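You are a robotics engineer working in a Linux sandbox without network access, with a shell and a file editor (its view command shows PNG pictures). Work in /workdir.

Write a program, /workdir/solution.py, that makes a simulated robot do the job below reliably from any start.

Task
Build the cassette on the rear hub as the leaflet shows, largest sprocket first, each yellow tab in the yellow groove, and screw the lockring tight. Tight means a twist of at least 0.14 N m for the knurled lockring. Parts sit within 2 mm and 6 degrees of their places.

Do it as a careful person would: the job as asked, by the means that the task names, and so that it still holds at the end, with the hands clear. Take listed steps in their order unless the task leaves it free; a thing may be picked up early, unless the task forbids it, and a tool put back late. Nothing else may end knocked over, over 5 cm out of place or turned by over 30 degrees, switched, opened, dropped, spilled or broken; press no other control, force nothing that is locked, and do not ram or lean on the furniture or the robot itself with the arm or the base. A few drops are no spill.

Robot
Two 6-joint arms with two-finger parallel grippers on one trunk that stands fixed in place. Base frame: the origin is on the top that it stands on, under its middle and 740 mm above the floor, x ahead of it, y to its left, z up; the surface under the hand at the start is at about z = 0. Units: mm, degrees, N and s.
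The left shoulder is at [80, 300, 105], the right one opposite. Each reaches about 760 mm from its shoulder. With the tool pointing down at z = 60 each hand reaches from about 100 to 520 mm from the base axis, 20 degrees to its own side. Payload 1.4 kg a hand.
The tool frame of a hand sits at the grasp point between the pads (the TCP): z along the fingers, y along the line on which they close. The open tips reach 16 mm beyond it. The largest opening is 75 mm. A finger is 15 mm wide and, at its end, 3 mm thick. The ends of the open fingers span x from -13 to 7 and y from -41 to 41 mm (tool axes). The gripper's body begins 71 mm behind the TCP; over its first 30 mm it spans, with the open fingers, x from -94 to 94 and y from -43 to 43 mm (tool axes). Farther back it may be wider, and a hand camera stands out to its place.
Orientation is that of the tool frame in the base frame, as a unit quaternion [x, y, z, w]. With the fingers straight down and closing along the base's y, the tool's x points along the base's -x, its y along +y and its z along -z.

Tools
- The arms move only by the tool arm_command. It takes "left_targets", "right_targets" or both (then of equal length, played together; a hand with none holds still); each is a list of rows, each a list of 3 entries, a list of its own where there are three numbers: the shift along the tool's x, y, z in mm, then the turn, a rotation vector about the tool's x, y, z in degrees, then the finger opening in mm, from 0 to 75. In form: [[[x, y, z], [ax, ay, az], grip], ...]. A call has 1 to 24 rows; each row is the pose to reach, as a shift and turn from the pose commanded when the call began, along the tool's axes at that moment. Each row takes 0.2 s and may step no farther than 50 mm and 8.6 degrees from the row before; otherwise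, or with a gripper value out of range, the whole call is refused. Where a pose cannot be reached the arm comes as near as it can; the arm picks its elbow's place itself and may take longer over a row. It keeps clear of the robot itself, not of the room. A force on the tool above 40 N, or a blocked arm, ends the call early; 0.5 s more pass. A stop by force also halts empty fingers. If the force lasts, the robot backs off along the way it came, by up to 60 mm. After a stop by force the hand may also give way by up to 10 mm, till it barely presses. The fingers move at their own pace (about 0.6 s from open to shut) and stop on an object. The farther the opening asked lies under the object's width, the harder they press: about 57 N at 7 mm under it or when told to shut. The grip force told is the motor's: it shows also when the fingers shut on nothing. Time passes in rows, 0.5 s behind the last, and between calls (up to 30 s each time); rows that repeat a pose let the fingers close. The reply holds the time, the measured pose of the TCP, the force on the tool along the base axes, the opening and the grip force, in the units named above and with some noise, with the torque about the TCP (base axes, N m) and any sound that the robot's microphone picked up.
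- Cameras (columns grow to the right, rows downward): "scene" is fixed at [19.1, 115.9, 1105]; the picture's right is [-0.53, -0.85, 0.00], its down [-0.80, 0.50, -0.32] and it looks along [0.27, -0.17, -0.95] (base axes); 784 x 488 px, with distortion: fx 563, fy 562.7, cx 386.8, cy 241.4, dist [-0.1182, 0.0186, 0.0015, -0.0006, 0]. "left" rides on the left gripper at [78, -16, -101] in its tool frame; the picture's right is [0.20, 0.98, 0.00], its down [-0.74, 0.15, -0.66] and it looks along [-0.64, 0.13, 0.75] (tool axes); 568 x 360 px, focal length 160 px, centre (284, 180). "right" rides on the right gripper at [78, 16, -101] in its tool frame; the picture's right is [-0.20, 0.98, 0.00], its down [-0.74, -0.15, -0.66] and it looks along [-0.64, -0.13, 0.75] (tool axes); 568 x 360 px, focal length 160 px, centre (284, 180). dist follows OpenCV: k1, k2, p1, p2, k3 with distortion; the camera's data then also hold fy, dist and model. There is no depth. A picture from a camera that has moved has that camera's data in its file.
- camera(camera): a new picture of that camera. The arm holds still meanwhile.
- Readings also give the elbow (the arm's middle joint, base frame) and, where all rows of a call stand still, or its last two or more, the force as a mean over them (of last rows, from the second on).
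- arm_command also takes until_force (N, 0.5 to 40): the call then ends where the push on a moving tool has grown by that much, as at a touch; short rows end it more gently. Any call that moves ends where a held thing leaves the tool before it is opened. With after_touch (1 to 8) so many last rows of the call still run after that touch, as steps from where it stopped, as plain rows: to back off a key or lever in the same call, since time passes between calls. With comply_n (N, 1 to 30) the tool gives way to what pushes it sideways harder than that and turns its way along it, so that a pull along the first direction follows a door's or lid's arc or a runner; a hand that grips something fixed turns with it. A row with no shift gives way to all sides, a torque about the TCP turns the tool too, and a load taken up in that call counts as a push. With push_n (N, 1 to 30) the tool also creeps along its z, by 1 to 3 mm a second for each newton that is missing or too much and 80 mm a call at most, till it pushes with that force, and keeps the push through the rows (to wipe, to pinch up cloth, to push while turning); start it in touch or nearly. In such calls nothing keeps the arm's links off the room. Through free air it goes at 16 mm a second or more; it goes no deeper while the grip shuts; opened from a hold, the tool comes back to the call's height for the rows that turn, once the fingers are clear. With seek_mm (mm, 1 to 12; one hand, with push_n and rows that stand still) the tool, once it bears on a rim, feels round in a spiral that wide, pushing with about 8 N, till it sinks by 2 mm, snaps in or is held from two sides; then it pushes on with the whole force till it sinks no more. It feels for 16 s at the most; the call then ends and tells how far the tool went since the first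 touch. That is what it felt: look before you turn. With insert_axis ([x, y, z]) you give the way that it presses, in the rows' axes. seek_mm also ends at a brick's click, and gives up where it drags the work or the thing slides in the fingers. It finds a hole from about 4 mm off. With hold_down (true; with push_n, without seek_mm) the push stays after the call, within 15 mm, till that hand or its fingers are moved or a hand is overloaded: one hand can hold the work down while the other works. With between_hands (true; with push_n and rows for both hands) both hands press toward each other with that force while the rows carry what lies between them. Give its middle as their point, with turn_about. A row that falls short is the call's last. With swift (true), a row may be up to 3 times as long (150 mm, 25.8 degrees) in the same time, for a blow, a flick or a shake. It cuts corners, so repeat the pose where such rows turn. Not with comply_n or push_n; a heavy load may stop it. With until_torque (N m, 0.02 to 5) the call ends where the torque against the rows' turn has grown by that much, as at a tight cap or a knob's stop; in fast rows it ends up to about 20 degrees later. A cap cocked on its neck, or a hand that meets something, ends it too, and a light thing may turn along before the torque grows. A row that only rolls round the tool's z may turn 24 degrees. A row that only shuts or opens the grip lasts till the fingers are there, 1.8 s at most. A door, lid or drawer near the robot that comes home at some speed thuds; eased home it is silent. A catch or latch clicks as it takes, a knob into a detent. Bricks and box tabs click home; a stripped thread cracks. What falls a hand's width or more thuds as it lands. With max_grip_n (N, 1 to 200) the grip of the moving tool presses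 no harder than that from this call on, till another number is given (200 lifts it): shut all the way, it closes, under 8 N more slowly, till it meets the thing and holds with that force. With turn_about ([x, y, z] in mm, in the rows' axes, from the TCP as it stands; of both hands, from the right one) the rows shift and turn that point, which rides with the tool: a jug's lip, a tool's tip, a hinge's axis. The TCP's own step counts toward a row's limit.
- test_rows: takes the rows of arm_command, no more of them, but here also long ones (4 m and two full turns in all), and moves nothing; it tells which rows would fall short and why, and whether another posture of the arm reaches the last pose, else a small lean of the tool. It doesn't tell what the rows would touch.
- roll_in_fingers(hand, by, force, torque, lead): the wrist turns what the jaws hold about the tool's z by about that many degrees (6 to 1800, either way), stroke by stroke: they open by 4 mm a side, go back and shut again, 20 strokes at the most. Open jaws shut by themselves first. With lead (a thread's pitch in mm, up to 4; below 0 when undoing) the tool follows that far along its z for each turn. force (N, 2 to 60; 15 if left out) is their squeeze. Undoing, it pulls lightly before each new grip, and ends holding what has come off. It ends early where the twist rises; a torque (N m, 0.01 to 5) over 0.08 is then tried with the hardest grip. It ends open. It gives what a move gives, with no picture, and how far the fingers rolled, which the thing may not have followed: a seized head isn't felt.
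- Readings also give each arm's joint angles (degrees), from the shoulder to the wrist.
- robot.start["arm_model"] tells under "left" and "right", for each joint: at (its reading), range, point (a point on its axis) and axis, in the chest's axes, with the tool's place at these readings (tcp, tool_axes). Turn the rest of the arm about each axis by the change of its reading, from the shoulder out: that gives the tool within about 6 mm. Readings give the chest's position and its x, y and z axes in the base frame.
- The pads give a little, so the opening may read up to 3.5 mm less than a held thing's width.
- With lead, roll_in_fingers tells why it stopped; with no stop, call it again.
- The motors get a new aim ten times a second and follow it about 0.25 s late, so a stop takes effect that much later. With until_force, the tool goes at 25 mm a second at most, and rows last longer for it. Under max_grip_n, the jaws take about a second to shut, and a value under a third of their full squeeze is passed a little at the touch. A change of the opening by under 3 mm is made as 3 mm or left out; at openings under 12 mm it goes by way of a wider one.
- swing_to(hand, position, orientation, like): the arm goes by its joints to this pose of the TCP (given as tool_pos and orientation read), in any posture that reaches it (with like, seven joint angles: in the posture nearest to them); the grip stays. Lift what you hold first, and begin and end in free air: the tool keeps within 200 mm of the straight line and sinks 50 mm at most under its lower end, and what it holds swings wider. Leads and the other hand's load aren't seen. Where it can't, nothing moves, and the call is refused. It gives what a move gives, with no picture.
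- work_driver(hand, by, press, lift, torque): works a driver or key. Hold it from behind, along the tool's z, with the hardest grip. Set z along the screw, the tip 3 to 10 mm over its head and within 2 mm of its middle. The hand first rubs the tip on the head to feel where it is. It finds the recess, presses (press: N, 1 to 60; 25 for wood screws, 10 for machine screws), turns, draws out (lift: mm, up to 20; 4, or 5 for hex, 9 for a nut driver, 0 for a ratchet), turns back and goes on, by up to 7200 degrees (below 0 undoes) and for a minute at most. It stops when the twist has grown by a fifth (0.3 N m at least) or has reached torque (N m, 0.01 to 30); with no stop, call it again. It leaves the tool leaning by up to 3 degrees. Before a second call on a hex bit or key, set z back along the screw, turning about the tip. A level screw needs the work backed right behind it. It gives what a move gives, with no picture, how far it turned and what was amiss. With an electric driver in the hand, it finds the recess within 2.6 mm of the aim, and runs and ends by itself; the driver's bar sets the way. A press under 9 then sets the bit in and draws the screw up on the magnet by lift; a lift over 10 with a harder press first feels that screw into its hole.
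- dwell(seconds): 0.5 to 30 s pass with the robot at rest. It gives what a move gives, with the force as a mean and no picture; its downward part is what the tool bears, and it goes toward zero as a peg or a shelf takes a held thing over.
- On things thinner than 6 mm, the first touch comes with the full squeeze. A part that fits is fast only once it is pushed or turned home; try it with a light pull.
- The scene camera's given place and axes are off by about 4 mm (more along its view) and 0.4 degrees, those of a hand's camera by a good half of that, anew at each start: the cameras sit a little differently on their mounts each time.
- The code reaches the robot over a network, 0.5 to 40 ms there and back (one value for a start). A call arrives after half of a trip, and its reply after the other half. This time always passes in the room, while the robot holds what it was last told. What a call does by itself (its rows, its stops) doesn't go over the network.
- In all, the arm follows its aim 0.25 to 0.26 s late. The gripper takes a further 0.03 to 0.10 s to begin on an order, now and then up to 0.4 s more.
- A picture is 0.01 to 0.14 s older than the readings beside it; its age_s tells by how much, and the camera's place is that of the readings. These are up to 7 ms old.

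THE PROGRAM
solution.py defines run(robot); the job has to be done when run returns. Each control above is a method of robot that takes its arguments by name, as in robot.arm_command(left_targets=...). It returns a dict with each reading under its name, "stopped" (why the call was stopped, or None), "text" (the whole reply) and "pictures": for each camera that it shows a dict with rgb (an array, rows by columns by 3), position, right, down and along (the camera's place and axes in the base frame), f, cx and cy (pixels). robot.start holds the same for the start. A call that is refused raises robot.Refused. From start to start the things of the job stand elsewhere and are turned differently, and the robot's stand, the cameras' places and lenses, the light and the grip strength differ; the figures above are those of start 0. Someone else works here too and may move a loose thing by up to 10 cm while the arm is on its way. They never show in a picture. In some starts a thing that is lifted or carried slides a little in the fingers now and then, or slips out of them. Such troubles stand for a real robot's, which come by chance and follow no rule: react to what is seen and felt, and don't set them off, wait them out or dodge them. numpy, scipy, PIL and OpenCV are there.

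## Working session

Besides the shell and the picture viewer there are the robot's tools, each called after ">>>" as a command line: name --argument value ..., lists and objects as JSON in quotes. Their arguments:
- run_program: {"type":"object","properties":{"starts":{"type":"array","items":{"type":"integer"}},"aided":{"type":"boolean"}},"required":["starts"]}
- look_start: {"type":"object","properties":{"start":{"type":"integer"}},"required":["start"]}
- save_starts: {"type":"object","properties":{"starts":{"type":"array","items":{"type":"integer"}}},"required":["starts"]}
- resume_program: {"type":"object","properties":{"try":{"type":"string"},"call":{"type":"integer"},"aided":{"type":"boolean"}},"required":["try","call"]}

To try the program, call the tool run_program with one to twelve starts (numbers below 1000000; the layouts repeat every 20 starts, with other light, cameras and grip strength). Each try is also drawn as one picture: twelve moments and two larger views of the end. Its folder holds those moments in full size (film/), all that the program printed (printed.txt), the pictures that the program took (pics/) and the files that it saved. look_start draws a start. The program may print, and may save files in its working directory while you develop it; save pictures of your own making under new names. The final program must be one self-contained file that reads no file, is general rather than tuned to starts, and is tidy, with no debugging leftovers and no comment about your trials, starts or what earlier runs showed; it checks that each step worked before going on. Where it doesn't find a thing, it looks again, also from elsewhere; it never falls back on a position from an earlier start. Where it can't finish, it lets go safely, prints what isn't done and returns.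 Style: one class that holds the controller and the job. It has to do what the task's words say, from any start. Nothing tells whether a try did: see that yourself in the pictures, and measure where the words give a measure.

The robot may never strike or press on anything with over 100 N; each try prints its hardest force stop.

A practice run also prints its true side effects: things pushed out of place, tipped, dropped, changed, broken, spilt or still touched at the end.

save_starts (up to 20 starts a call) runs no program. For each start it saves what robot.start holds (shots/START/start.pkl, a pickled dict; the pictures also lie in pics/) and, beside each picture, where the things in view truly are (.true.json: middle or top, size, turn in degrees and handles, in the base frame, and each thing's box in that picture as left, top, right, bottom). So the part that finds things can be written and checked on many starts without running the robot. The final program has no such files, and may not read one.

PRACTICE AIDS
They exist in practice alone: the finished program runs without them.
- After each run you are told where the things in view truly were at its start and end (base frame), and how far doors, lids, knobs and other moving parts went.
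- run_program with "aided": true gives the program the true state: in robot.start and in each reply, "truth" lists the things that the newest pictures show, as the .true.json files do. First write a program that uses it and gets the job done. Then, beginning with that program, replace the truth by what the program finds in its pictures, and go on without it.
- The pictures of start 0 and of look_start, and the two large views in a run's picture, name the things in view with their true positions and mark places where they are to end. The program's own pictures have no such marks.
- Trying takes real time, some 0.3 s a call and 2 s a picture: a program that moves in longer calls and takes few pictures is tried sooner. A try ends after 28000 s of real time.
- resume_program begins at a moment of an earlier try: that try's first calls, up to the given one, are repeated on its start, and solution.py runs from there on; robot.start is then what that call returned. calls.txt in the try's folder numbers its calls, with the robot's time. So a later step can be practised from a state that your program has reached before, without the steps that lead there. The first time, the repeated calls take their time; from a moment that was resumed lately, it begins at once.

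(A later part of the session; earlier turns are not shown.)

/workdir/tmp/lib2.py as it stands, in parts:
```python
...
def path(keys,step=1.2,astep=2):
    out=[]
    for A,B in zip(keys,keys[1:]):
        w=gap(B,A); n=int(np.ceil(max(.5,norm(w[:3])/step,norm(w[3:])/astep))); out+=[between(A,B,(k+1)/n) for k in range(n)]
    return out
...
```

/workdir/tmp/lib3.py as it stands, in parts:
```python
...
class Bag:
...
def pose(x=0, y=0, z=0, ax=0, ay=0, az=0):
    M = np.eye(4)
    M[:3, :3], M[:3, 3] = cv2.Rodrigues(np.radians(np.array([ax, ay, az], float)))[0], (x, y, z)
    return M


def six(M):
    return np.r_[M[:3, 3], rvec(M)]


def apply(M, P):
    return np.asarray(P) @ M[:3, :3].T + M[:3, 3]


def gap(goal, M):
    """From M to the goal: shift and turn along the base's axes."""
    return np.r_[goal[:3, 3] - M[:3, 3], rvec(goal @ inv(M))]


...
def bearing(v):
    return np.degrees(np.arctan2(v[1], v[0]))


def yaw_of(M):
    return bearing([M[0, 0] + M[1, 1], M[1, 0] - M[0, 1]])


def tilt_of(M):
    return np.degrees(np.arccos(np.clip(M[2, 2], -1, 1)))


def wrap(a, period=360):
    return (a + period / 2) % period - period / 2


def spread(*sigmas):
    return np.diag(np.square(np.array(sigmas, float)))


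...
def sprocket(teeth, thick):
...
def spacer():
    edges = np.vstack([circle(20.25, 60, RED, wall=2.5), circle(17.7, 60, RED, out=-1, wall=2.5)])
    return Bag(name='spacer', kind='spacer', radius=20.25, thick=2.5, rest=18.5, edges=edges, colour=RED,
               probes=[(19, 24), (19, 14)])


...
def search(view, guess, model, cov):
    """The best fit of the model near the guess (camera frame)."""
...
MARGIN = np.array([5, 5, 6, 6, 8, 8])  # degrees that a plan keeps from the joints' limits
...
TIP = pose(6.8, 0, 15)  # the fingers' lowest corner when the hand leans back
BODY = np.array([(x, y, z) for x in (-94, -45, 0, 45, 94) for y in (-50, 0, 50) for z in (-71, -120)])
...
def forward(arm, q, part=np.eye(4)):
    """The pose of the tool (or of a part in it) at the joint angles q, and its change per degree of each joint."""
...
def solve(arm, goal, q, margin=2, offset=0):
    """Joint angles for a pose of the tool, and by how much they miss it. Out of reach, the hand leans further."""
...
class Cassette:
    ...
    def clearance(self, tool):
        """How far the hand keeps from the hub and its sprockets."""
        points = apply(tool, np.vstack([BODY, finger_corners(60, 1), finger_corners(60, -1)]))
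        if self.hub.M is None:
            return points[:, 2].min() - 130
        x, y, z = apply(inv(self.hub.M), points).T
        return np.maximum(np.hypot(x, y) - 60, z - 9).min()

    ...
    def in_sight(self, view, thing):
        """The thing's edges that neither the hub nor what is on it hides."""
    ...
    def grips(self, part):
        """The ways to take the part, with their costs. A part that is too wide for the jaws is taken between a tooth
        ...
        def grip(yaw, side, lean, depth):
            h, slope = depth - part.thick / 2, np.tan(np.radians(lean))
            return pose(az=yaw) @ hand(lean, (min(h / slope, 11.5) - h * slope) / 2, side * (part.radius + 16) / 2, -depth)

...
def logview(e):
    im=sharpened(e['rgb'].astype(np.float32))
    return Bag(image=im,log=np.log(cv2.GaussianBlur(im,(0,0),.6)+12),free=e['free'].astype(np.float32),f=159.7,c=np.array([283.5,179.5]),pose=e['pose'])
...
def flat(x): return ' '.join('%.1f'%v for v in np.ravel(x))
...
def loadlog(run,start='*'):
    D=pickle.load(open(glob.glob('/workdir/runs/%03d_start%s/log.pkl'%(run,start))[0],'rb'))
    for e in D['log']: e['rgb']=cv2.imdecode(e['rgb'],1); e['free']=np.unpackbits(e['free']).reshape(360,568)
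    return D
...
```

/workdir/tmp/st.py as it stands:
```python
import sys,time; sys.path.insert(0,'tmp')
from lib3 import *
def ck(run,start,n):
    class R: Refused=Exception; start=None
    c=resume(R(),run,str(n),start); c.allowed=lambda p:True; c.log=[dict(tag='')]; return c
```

```bash
cd /workdir && cat > tmp/h2.py <<'E'
import sys,re; sys.path.insert(0,'tmp')
from lib3 import *
# h2.py run starts: spacer hooks: pose (out,across,z,tilt) after land, pull, level; true z at looks
for s in sys.argv[2].split(','):
    D=loadlog(int(sys.argv[1]),s); L=D['log']; A={x['side']:Bag(**x) for x in D['arms']}; Mv=D['moves']
    for k in range(3,len(Mv)-3):
        if [len(m[3]) for m in Mv[k:k+2]]!=[4,8]: continue
        n,side=Mv[k][:2]; e=[e for e in L if e['n']<n][-1]; nx=[e for e in L if e['n']>n]
        if e['held']!='spacer' or not nx or not nx[0]['held'] or nx[0]['n']!=n+2: continue
        H=e['things'][0][1]; th=2.5
        dip=wrap(bearing(A[side].points[0]-H[:3,3])-yaw_of(H))
        f=lambda q,e:six(inv(e['things'][0][1]@pose(az=dip))@forward(A[side],q+e['offset'],e['hold']@pose(z=-th))[0])
        g=lambda q,e:'%4.1f %4.1f %4.1f t%2.0f'%(*f(q,e)[:3],tilt_of(pose(*f(q,e))))
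        def tz(e):
            T=e['truth']; T=T['things'] if isinstance(T,dict) else T
            t=sorted([x for x in T if x['name'].startswith('cassette sp')],key=lambda x:-x['centre'][2])[:1]
            return '%.0f/%d'%(t[0]['centre'][2]-1.25-140.8,t[0]['tilt']) if t else ''
        print(s,n,side[0],len(e['stack']),'look',g(e['q'],e),tz(e),'|',*[g(Mv[j][4],e)+' |' for j in range(k-1,k+2)],'=>',g(nx[0]['q'],nx[0]),tz(nx[0]),'held y%.1f'%0)
E
python tmp/h2.py 54 107,113,100,118
```

```text
107 134 r 1 look  5.9  0.1  7.7 t14 8/14 |  4.7  0.2  0.0 t13 |  0.0 -1.4 -4.7 t14 |  0.2  0.6 -7.1 t 1 | => -0.1 -0.1 -7.4 t 0 -7/1 held y0.0
107 192 r 3 look  5.3  0.7  7.5 t15 8/14 |  4.5  0.9 -0.4 t13 | -1.5 -0.8 -2.1 t14 | -0.5  0.6 -5.0 t 0 | => -0.9 -0.1 -4.8 t 0 -4/1 held y0.0
107 256 r 5 look  4.9  0.7  7.5 t15 8/14 |  4.4  0.7  0.6 t14 | -0.4 -0.9 -3.4 t14 |  0.5 -0.4 -7.2 t 1 | => -0.1 -0.2 -6.8 t 1 -6/1 held y0.0
107 331 r 7 look  5.0  0.7  6.5 t14 7/14 |  5.0  0.4  2.3 t14 | -0.5 -1.4 -1.0 t14 |  0.5  0.3 -6.4 t 1 | => -0.3 -0.1 -6.2 t 1 -5/1 held y0.0
107 389 r 9 look  4.8  0.6  6.7 t15 8/14 |  3.7  1.8  1.1 t14 | -0.6 -0.6  1.1 t14 | -3.1  0.1 -0.9 t 1 | => -3.2 -0.5 -0.2 t 1 -0/1 held y0.0
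107 398 r 9 look  5.0 -0.5  6.0 t15 7/15 |  5.7 -0.4  0.1 t14 | -1.5  0.8  2.8 t15 | -2.4  0.7 -1.4 t 1 | => -2.4  0.1 -0.2 t 0 -0/1 held y0.0
107 409 r 9 look  5.0  0.4  4.4 t15 6/15 |  5.2  0.5  3.1 t15 | -5.5 -0.6  4.6 t16 | -2.2 -0.7 -1.4 t 1 | => -2.3 -1.0 -0.4 t 1 -0/1 held y0.0
107 419 r 9 look  4.8  0.2  6.1 t15 7/15 |  4.3  0.3  2.0 t14 | -6.2 -0.4  4.2 t16 | -1.2 -0.4 -1.4 t 1 | => -1.0  0.5 -0.5 t 0 -0/1 held y0.0
107 572 r 9 look -14.6 -1.3 14.2 t19 15/18 | -0.9 -1.6  2.6 t14 | -1.7 -0.3  2.6 t15 | -1.5  0.4 -1.0 t 1 | => -1.8 -1.0 -0.7 t 1 -0/1 held y0.0
107 583 r 9 look  6.6 -0.0  1.0 t13 3/13 |  0.0 -1.4  0.7 t14 | -1.7 -0.3 -2.6 t14 | -0.5  1.1 -2.4 t 0 | =>  0.0  0.0 -1.1 t 1 -0/1 held y0.0
107 599 r 9 look  7.6  0.2  4.3 t13 5/14 |  4.3 -2.5  2.0 t13 | -0.9  0.5 -2.0 t14 | -1.0  1.1 -3.1 t 0 | => -0.7  0.3 -2.8 t 1 -2/1 held y0.0
107 665 r 11 look  4.6 -0.1  6.9 t15 8/15 |  3.9 -0.7  2.1 t14 | -0.3 -0.7 -1.4 t14 |  0.3  1.0 -3.9 t 0 | =>  0.4  0.2 -2.9 t 1 -3/0 held y0.0
107 739 r 13 look  5.5  0.8  5.4 t15 7/14 |  4.3  1.4  2.2 t14 | -5.1 -0.4  4.9 t15 | -3.2  0.5 -1.5 t 1 | => -3.7 -0.5 -0.9 t 0 -0/0 held y0.0
107 749 r 13 look  6.3 -1.3  5.9 t15 7/15 |  4.1 -0.8  1.8 t15 | -7.0  0.9  5.0 t16 | -0.1 -0.2 -2.5 t 0 | => -0.3 -0.4 -1.4 t 0 -1/0 held y0.0
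113 79 r 1 look  5.8  0.0  7.5 t15 8/14 |  4.7 -0.4  0.8 t13 | -1.0 -0.5 -1.1 t14 |  0.1  0.6 -4.3 t 0 | => -0.4  0.2 -5.1 t 0 -4/1 held y0.0
113 142 r 3 look  5.1 -1.6  6.7 t15 7/14 |  4.2 -0.1  1.1 t13 | -0.6  0.0 -0.5 t14 |  0.5 -0.2 -6.4 t 0 | => -0.2 -0.0 -7.0 t 0 -6/1 held y0.0
113 243 r 5 look -7.5 -0.3 10.7 t17 11/16 |  2.2 -2.2 -0.3 t12 | -0.4 -0.4  0.6 t14 |  0.1  0.6 -4.4 t 1 | => -0.6  0.3 -5.2 t 1 -4/2 held y0.0
113 381 r 7 look  3.3 -1.2  6.2 t15 7/15 |  3.9 -3.5  1.6 t14 |  1.4 -1.7 -2.6 t13 | -0.2 -0.9 -2.1 t 1 | => -0.1  0.5 -1.6 t 1 -1/1 held y0.0
113 483 r 9 look  4.7 -4.6  6.4 t15 7/14 |  5.2 -2.8  2.1 t13 |  1.0 -2.0  0.2 t14 | -2.8  0.1  0.1 t 1 | => -3.2  0.2 -0.4 t 0 -0/0 held y0.0
113 491 r 9 look  5.7  0.6  6.1 t15 7/15 |  5.0 -0.1  2.0 t14 |  0.2 -2.9  1.5 t14 | -2.7 -0.4 -0.3 t 1 | => -3.0 -0.4 -0.2 t 0 -0/1 held y0.0
113 501 r 9 look  6.2  0.7  7.8 t16 9/15 |  3.3 -1.7  0.0 t14 | -0.2 -0.1  0.2 t14 |  0.4  0.9 -3.1 t 1 | =>  0.1  0.4 -3.4 t 1 -3/1 held y0.0
100 88 r 1 look  5.2  0.3  8.2 t15 8/14 |  4.8 -0.0 -0.8 t13 | -0.0 -0.6 -3.9 t13 |  1.0  0.4 -7.8 t 1 | =>  0.0  0.1 -7.7 t 1 -7/2 held y0.0
100 163 r 3 look  5.9 -1.0  8.9 t13 9/14 |  4.1  1.6  0.3 t12 |  0.8  1.3 -0.6 t14 |  0.7 -1.2 -7.6 t 1 | =>  0.3 -0.3 -6.8 t 0 -6/0 held y0.0
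100 285 r 5 look  4.5 -0.4  7.6 t14 8/14 |  3.5  0.2  0.3 t13 | -0.3 -1.0 -1.1 t14 |  0.2 -0.2 -6.9 t 1 | => -0.5  0.0 -6.1 t 1 -5/1 held y0.0
100 348 r 7 look  6.3  0.0  6.6 t14 7/14 |  3.7 -0.4 -0.6 t13 | -0.4  0.6 -2.8 t14 |  0.4 -0.1 -7.3 t 1 | => -0.0 -0.0 -6.6 t 1 -6/1 held y0.0
100 417 r 9 look  5.3 -1.2  7.6 t15 8/14 |  3.6 -1.5 -1.7 t13 | -1.0  0.4 -1.5 t14 |  0.1 -1.9 -6.2 t 0 | =>  0.0  0.1 -5.5 t 0 -5/1 held y0.0
100 478 r 11 look  5.3 -0.3  6.0 t15 7/14 |  4.5 -0.3  2.6 t14 | -0.9 -0.4 -0.9 t14 |  0.0  0.1 -4.7 t 0 | => -0.1  0.1 -4.4 t 0 -4/1 held y0.0
100 552 r 13 look  4.3 -0.6  6.4 t14 6/14 |  5.3 -2.0  2.3 t13 | -0.2  0.6 -3.1 t14 |  0.2 -0.9 -4.4 t 0 | => -0.5 -0.1 -4.5 t 1 -4/1 held y0.0
118 82 l 1 look  4.5  1.6  7.4 t14 8/14 |  4.5  0.6  1.2 t13 |  0.3  0.6 -1.6 t14 |  0.6  1.0 -3.6 t 1 | =>  0.1  0.0 -3.3 t 1 -3/1 held y0.0
118 143 l 3 look  4.6  2.6  9.2 t14 10/14 |  3.6 -0.2  0.1 t13 | -0.2 -0.7 -1.4 t15 |  0.5  2.3 -7.4 t 1 | => -0.2  0.2 -7.4 t 0 -7/1 held y0.0
118 206 l 5 look  4.8  0.5  8.8 t14 9/14 |  3.6  0.4  1.6 t13 |  3.0 -0.6 -2.8 t14 |  0.4 -0.2 -5.8 t 1 | =>  0.1  0.0 -5.6 t 0 -5/0 held y0.0
118 262 r 7 look  5.0 -0.2  7.2 t15 8/14 |  4.4  1.8  2.3 t14 | -0.9 -0.6 -1.7 t14 |  0.4 -0.2 -6.5 t 1 | => -0.2  0.2 -6.1 t 1 -5/1 held y0.0
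118 324 r 9 look  5.6 -0.7  7.2 t15 8/15 |  2.7 -0.8  0.0 t14 | -0.8 -0.1 -2.1 t14 |  0.1  0.5 -6.7 t 1 | =>  0.0  0.1 -6.8 t 0 -6/0 held y0.0
118 386 r 11 look  4.1 -1.9  6.8 t14 8/14 |  3.4 -1.7  2.0 t14 | -1.1  0.4 -1.9 t14 |  0.1  0.3 -6.2 t 0 | => -0.3 -0.0 -5.7 t 1 -5/1 held y0.0
118 455 r 13 look  4.3  0.6  6.0 t15 7/14 |  2.1  0.7  2.6 t14 | -0.5 -0.1 -2.7 t14 | -0.0 -0.0 -4.9 t 0 | => -1.1  0.1 -4.7 t 1 -4/1 held y0.0
```

```bash
cd /workdir && cat > tmp/g4.py <<'E'
from st import *
c=ck(54,100,170); p=[t for t in c.parts if t.name[:2]=='24'][0]
plan=[q for q in c.grips(p) if q.arm.side=='right' and q.way[1]==100 and q.lean==22]
D=loadlog(54,100); L=D['log']; arm=c.arms[1]
for n,side,q0,aims,q,w,F,T in D['moves']:
    if 172<n<216:
        e=[e for e in L if e['n']<=n+1][-1]; M=dict(e['things'])[p.name]
        tool=forward(arm,q+e['offset'])[0]; at=forward(arm,aims[-1]+e['offset'])[0]
        pl=min(plan,key=lambda pl:norm(gap(M@pl.grip,tool)[:3]))
        print(n,len(aims),'miss',flat(gap(tool@TIP,M@pl.grip@TIP)),'| aim',flat(gap(at@TIP,M@pl.grip@TIP)[:3]),'| tipz %.1f'%(tool@TIP)[2,3],flat(F))
print(pl.way[1:],pl.below, arm.lag.T)
E
ls runs/054_start100/ | head -30 | tr '\n' ' '; python tmp/g4.py
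```

```text
calls.txt ck_139.pkl ck_170.pkl ck_219.pkl ck_264.pkl ck_29.pkl ck_292.pkl ck_328.pkl ck_355.pkl ck_395.pkl ck_424.pkl ck_455.pkl ck_485.pkl ck_523.pkl ck_558.pkl ck_589.pkl ck_62.pkl ck_624.pkl ck_95.pkl film film.png log.pkl log.txt pics printed.txt solution.py 173 5 miss -3.4 -2.6 1.2 -0.9 1.2 0.1 | aim -4.9 -1.0 -2.1 | tipz 15.6 -1.6 -2.5 -0.2
175 1 miss -3.4 1.0 -4.0 -0.6 0.6 0.4 | aim -3.8 3.9 5.1 | tipz 10.4 3.1 3.2 1.0
177 3 miss 1.1 0.5 1.7 -0.0 0.2 -0.1 | aim 4.9 1.0 12.8 | tipz 16.1 -0.6 -0.5 -0.5
178 3 miss -1.2 0.1 -0.1 -0.6 0.7 -0.3 | aim -0.4 -1.9 -4.5 | tipz 14.3 -0.8 -0.1 0.4
179 1 miss -1.5 0.2 1.1 -0.5 0.6 -0.3 | aim 0.5 2.5 5.9 | tipz 15.5 -2.6 -3.4 -1.9
180 3 miss -0.3 2.0 1.6 -0.3 0.4 -0.3 | aim 0.7 3.0 -2.2 | tipz 16.0 -0.9 -1.4 -0.5
181 3 miss 0.9 2.9 3.2 -0.0 0.0 -0.7 | aim 0.5 2.0 -2.1 | tipz 17.6 -0.6 -1.6 -0.4
182 3 miss 0.7 2.8 3.4 -0.1 0.2 -0.6 | aim -0.4 2.1 -2.9 | tipz 17.8 0.3 0.0 0.6
183 3 miss -0.3 1.9 1.0 -0.6 0.6 -0.9 | aim 0.3 1.6 -3.6 | tipz 15.3 -3.9 -4.0 -1.2
184 3 miss 0.2 2.2 0.9 -0.5 0.5 -0.9 | aim 0.6 3.4 -2.8 | tipz 15.3 -2.7 -3.7 0.1
185 3 miss 0.8 3.1 1.7 -0.4 0.5 -0.7 | aim 0.3 2.5 -3.3 | tipz 16.1 -0.7 -0.9 -0.2
186 3 miss -3.4 2.8 1.8 0.6 0.7 179.0 | aim -3.8 1.4 -3.1 | tipz 16.1 0.0 -0.6 0.2
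187 3 miss -2.5 3.6 2.9 0.5 0.6 178.5 | aim -3.7 1.8 -2.7 | tipz 17.3 0.7 -0.7 0.0
188 3 miss -1.9 2.9 2.0 0.4 1.1 178.5 | aim -3.4 1.9 -2.5 | tipz 16.4 -1.3 -1.1 -0.9
189 3 miss -1.8 3.5 2.6 0.7 0.7 178.2 | aim -4.0 2.4 -2.7 | tipz 17.0 0.2 0.7 1.4
190 3 miss -3.2 2.4 2.6 1.5 1.6 178.0 | aim -3.5 1.1 -3.1 | tipz 17.0 0.4 0.1 0.7
191 3 miss -0.6 -0.1 2.7 1.6 1.2 177.1 | aim 0.6 -1.2 -2.0 | tipz 17.1 0.0 0.2 0.6
192 3 miss -1.1 1.8 3.3 1.4 1.1 177.3 | aim -1.7 -0.1 -3.2 | tipz 17.7 0.5 0.7 1.6
193 3 miss -1.4 1.7 2.6 1.9 1.3 177.1 | aim -3.0 1.3 -3.6 | tipz 17.0 -0.9 -0.5 -0.1
194 3 miss -1.1 2.7 2.5 1.5 1.4 177.1 | aim -1.8 0.4 -3.4 | tipz 16.9 -2.0 -2.3 -1.1
195 3 miss -2.1 1.6 -1.5 2.4 2.0 176.9 | aim -3.4 2.1 -3.8 | tipz 12.9 0.8 0.6 0.3
196 3 miss -1.3 1.8 6.5 1.7 1.4 177.0 | aim -1.2 3.3 13.3 | tipz 20.8 -0.2 -1.6 -0.4
197 6 miss -0.4 1.1 6.8 1.7 1.5 176.7 | aim 0.2 2.6 13.6 | tipz 21.3 -1.0 -0.6 -1.5
199 4 miss -0.5 1.3 7.1 1.4 1.3 176.7 | aim -0.3 2.8 13.5 | tipz 21.6 0.4 0.7 -0.1
201 3 miss -1.5 2.4 4.7 2.1 1.0 176.6 | aim -3.5 2.4 -3.9 | tipz 19.2 -1.7 -1.7 -0.1
202 3 miss -1.9 1.4 1.4 2.6 1.6 176.4 | aim -2.2 0.5 -5.2 | tipz 15.9 -0.3 -0.2 0.4
203 3 miss -0.7 1.3 1.0 2.6 1.5 176.4 | aim -1.8 0.1 -5.6 | tipz 15.5 0.7 0.1 1.2
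204 1 miss 0.0 2.0 3.3 2.3 1.5 176.3 | aim 0.7 3.2 3.9 | tipz 17.8 0.8 -0.1 0.3
205 6 miss 0.7 2.9 4.0 2.5 1.1 176.4 | aim 1.1 4.3 4.4 | tipz 18.4 -0.7 0.0 -0.5
207 4 miss 0.6 7.0 3.8 1.8 0.2 176.9 | aim 0.0 5.9 4.1 | tipz 18.4 1.5 2.8 1.5
209 1 miss 2.4 9.0 8.9 1.2 -0.5 177.0 | aim 2.0 8.8 6.9 | tipz 23.5 0.8 1.3 0.4
210 6 miss 2.5 8.8 8.7 1.0 -0.7 176.9 | aim 2.0 8.8 7.0 | tipz 23.3 -0.3 -0.6 0.2
212 4 miss 2.7 8.6 8.7 1.1 -0.7 176.9 | aim 2.1 8.7 7.0 | tipz 23.3 -0.5 -1.5 -0.4
214 1 miss 4.1 9.8 12.0 0.5 -1.1 176.9 | aim 4.1 10.4 11.8 | tipz 26.6 -3.4 -4.0 -1.3
215 6 miss 5.1 10.9 16.6 0.1 -1.7 176.9 | aim 4.0 10.3 12.1 | tipz 30.9 -1.3 -1.4 0.2
(100, 1) 1.6000000000000003 [[-0.03 -0.05 -0.07  0.08  0.04 -0.03]
 [ 0.24  0.75  0.64  0.5   0.29  0.33]]
```

```bash
cd /workdir && cat > tmp/g5.py <<'E'
from st import *
c=ck(54,100,29)
HOMES={28:(425,185),26:(428,-448),24:(435,40),22:(438,-310),20:(285,200),18:(295,-465)}
def pg(R,a,flip): return pose(az=a)@pose(R+3,z=-.9)@pose(ay=-90)@pose(az=90*flip)
print(pg(50,0,1).round(1))
for sh in ((0,0),(0,150),(-50,100),(-50,-50)):
    hub=pose(350+sh[0],-130+sh[1],140.8); c.hub.M=hub
    print('shift',sh)
    for T,(x,y) in HOMES.items():
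        R=sprocket(T,1.8).radius; out=[]
        for arm in c.arms:
            for flip in (1,-1):
                best=None
                for b in (20,30,40,50,60):
                    ok=[]
                    for psi in range(-180,180,20):
                        G=pose(x+sh[0],y+sh[1],18)@pose(az=psi)@pose(-R)@pose(ay=-b)@pose(R)@pg(R,0,flip)
                        if solve(arm,G,arm.rest,MARGIN)[1]<.5 and c.clearance(G)>5 and min(norm(p[:2]-arm.points[0,:2]) for p in apply(G,np.vstack([BODY,[[0,0,-200]]])))>90: ok.append(psi)
                    if ok: best=(b,ok); break
                out.append('%s%+d %s'%(arm.side[0],flip,best))
        print('  ',T,*out)
    for t in (0,28,50,68):
        row=[]
        for d in range(0,360,30):
            M=hub@pose(az=d)@pose(8,z=0,ay=t); s=''
            for arm in c.arms:
                inc=[-np.degrees(np.arcsin((M@pg(50,a,flip))[2,2])) for a in range(0,360,15) for flip in (1,-1) if (M@pg(50,a,flip))[2,2]<.1 and solve(arm,M@pg(50,a,flip),arm.rest,MARGIN)[1]<.5]
                s+='%3d'%max(inc) if inc else '  -'
            row.append(s)
        print('  t',t,'|'.join(row))
E
time python tmp/g5.py
```

```text
[[ 0.  -0.  -1.  53. ]
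 [ 1.   0.   0.   0. ]
 [ 0.  -1.   0.  -0.9]
 [ 0.   0.   0.   1. ]]
shift (0, 0)
   28 l+1 (20, [100, 120, 140]) l-1 (20, [-180, -160, -140]) r+1 (20, [-180, -160, -140, -120, -100]) r-1 (20, [-160, -140, -120, -100, -80])
   26 l+1 None l-1 None r+1 (20, [-180, 100, 120, 140]) r-1 (20, [-180, -160, -140, 160])
   24 l+1 (20, [80, 100, 120, 140, 160]) l-1 (20, [-180, 120, 140, 160]) r+1 (20, [-180, 160]) r-1 (50, [-140, -120, -100])
   22 l+1 None l-1 None r+1 (30, [-180, -160]) r-1 (20, [-160, -140, -120])
   20 l+1 (20, [100]) l-1 (20, [-140]) r+1 (20, [-160, -140, -120, -100]) r-1 (20, [-140, -120, -100, -80, -60])
   18 l+1 None l-1 None r+1 (20, [80, 100, 120]) r-1 (20, [-180, -160])
  t 0   0  0|  0  0|  0  0|  0  0|  0  0|  0  0|  0  0|  0  0|  0  0|  0  0|  0  0|  0  0
  t 28  27 27| 23 27| 13 27|  - 27|  - 23|  - 13| 13  -| 19  -| 26  -| 27 13| 27 23| 27 27
  t 50  47 50| 41 50| 22 50|  - 50|  - 47|  - 32| 22  -| 32  -| 47  -| 50 32| 50 41| 50 50
  t 68  53 68| 53 68| 40 68| 13 63|  - 63|  - 53| 27  -| 40  -| 53  -| 53 53|  - 63| 63 63
shift (0, 150)
   28 l+1 (20, [120, 140, 160]) l-1 (20, [-160, -140, -120]) r+1 (20, [-140, -120, -100]) r-1 (20, [-140, -120, -100])
   26 l+1 (20, [100, 120, 140]) l-1 (20, [100, 120, 140]) r+1 (20, [120, 140, 160]) r-1 (20, [-160, -140, -120])
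   24 l+1 (20, [100, 120, 140, 160]) l-1 (20, [-180, 140]) r+1 (20, [-180]) r-1 (50, [-140, -120])
   22 l+1 (50, [120]) l-1 (20, [-180]) r+1 (20, [-180, -160, -140]) r-1 (20, [-180, -160, -140, -120, -100])
   20 l+1 (30, [120]) l-1 (20, [-100]) r+1 (20, [-140, -120, -100]) r-1 (20, [-140, -120, -100, -80])
   18 l+1 (20, [80, 100, 120, 140]) l-1 (20, [100, 120, 140]) r+1 (20, [120]) r-1 (20, [-120])
  t 0   0  0|  0  0|  0  0|  0  0|  0  0|  0  0|  0  0|  0  0|  0  0|  0  0|  0  0|  0  0
  t 28  27 27| 26 27| 19 27|  0 27|  - 26|  - 19|  0  0| 19  -| 26  -| 27  0| 27 19| 27 26
  t 50  50 50| 47 50| 41 50| 22 50|  - 47|  - 41| 22 22| 41  -| 47  -| 50 11| 50 32| 50 47
  t 68  68 63| 63 68| 53 68| 40 68|  - 63|  - 53| 40 40| 53  -| 63  -| 68 27| 68 53| 68 63
shift (-50, 100)
   28 l+1 (20, [120, 140]) l-1 (20, [-160, -140, -120]) r+1 (20, [-160, -140, -120, -100]) r-1 (20, [-140, -120, -100, -80])
   26 l+1 (20, [100, 120, 140]) l-1 (20, [100, 120, 140]) r+1 (20, [100, 120, 140]) r-1 (20, [-160, -140, -120])
   24 l+1 (20, [100, 120, 140]) l-1 (20, [-180]) r+1 (20, [-180]) r-1 (50, [-140, -120, -100])
   22 l+1 (50, [120]) l-1 (50, [120]) r+1 (30, [-180, -160, -140]) r-1 (20, [-140, -120, -100])
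   20 l+1 (50, [80]) l-1 (50, [-80]) r+1 (20, [-140, -120, -100]) r-1 (20, [-140, -120, -100, -80, -60])
   18 l+1 (20, [80, 100, 120, 140]) l-1 (20, [100, 120, 140]) r+1 (30, [80]) r-1 (30, [-120])
  t 0   0  0|  0  0|  0  0|  0  0|  0  0|  0  0|  0  0|  0  0|  0  0|  0  0|  0  0|  0  0
  t 28  27 27| 26 27| 19 27|  - 27|  - 26|  - 19| 13  0| 23  -| 27  -| 27  -| 27 19| 27 26
  t 50  50 50| 47 50| 32 50|  - 50|  - 47|  - 41| 22 22| 41  -| 47  -| 50 11| 50 41| 50 47
  t 68  63 68| 63 68| 53 68| 27 68|  - 63|  - 53| 40 40| 53  -| 63  -| 68 27| 68 53| 68 63
shift (-50, -50)
   28 l+1 (20, [100, 120]) l-1 (20, [-180, -160, -140]) r+1 (20, [-180, -160, -140, -120, -100]) r-1 (20, [-160, -140, -120, -100, -80])
   26 l+1 None l-1 None r+1 (20, [80, 100, 120]) r-1 (20, [-180, -160, -140, 160])
   24 l+1 (20, [80, 100, 120, 140, 160]) l-1 (20, [-180, 120, 140, 160]) r+1 (20, [-180, 160]) r-1 (50, [-140, -120, -100])
   22 l+1 None l-1 None r+1 (40, [-180]) r-1 (20, [-160, -140, -120])
   20 l+1 (20, [80]) l-1 (20, [-160]) r+1 (20, [-180, -160, -140, -120, -100]) r-1 (20, [-140, -120, -100, -80, -60])
   18 l+1 None l-1 None r+1 (20, [60, 80, 100]) r-1 (20, [-180, -160, 160])
  t 0   0  -|  0  -|  0  -|  0  -|  0  -|  0  -|  0  -|  0  -|  0  -|  0  -|  0  -|  0  -
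  t 28  26 27| 19 27| 13 27|  - 26|  - 19|  -  -| 13  -| 23  -| 26  -| 27  -| 27 23| 27 27
  t 50  41 50| 32 50| 22 50|  - 50|  - 41|  - 22| 22  -| 41  -| 47  -| 50 32| 50 47| 50 50
  t 68  53 68| 40 68| 27 68|  - 63|  - 63| 13 40| 40  -| 40  -| 53  -| 63 53|  - 63| 53 68
real	1m6.423s
user	1m6.234s
sys	0m0.060s
```

```bash
cd /workdir && ls runs/054_start104/film/ | head -20; python - <<'E'
import cv2,glob
fs=sorted(glob.glob('runs/054_start104/film/*'))
im=cv2.imread(fs[-1]); print(fs[-1],im.shape); cv2.imwrite('tmp/a.png',im)
E
```

```text
00_0s.png
01_38s.png
02_88s.png
03_130s.png
04_191s.png
05_264s.png
06_403s.png
07_560s.png
08_692s.png
09_810s.png
10_999s.png
11_1152s.png
runs/054_start104/film/11_1152s.png (400, 640, 3)
```

View /workdir/tmp/a.png

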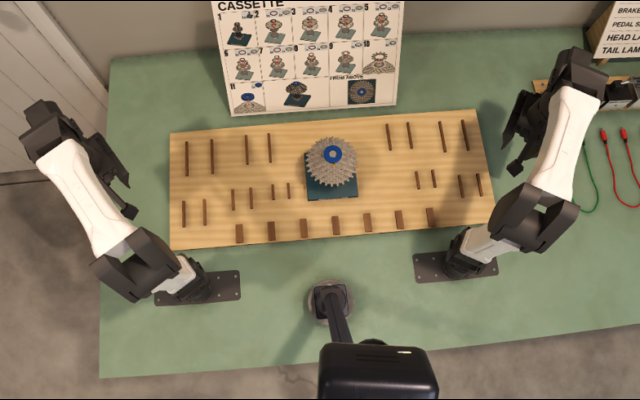

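```bash
cd /workdir && cat > tmp/g6.py <<'E'
from st import *
import re
# spacer visibility in release pictures: bare (spacer on top) against covered (sprocket on top)
for st in (100,102,104,107,109,118,106,113):
    c=ck(54,st,min(int(re.findall(r'ck_(\d+)',p)[0]) for p in glob.glob('runs/054_start%d/ck_*.pkl'%st))); L=loadlog(54,st)['log']; A=[];B=[]
    for i,e in enumerate(L):
        if not e['tag'].startswith('rel') or e['tag'][4:6] in('lo','28','12'): continue
        for t,(n,M) in zip(c.things,e['things']): t.M=M
        v=logview(e); seat=e['stack'][-1][1]+(2.5 if e['tag']=='rel spa' else 0)
        sp=spacer(); sp.M=c.hub.M@pose(z=seat); c.stack=[]
        f=search(v,inv(v.pose)@sp.M,c.in_sight(v,sp),spread(.4,.4,1,.5,.5,.5))
        (A if e['tag']=='rel spa' else B).append('%.2f'%f.score)
    print(st,'bare',*A,'| covered',*B)
E
python tmp/g6.py
```

```text
100 bare 1.00 1.00 1.00 0.98 0.97 0.93 0.86 | covered -0.02 0.00 -0.00 0.05 -0.02 -0.02 -0.01
102 bare 0.99 0.98 0.96 0.98 0.98 1.00 0.92 | covered 0.99 0.98 0.00 -0.03 0.01 -0.03 -0.00 -0.01 0.00
104 bare 0.97 0.95 0.98 0.99 0.99 1.00 0.91 | covered -0.03 -0.02 -0.01 -0.03 -0.00 -0.02 -0.01
107 bare 0.93 0.92 0.95 0.95 0.89 0.84 0.74 | covered -0.02 -0.02 -0.02 -0.00 -0.01 -0.01 0.01
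109 bare 0.98 0.98 0.99 0.99 0.95 0.98 0.92 | covered 0.99 0.99 -0.00 -0.01 0.00 -0.03 -0.01 -0.01 0.02
118 bare 0.98 0.99 0.98 0.99 1.00 1.00 0.88 | covered -0.00 -0.01 -0.00 0.01 -0.02 -0.01 0.01
106 bare 0.99 0.95 0.97 0.96 0.94 | covered -0.02 0.00 -0.02 0.04 0.16 0.00 0.92 0.55 0.51 0.50 0.51 0.50 0.41 0.23 0.61 0.16 0.01
113 bare 0.98 0.95 0.96 0.94 0.90 | covered -0.01 0.00 -0.00 0.01 0.02
```

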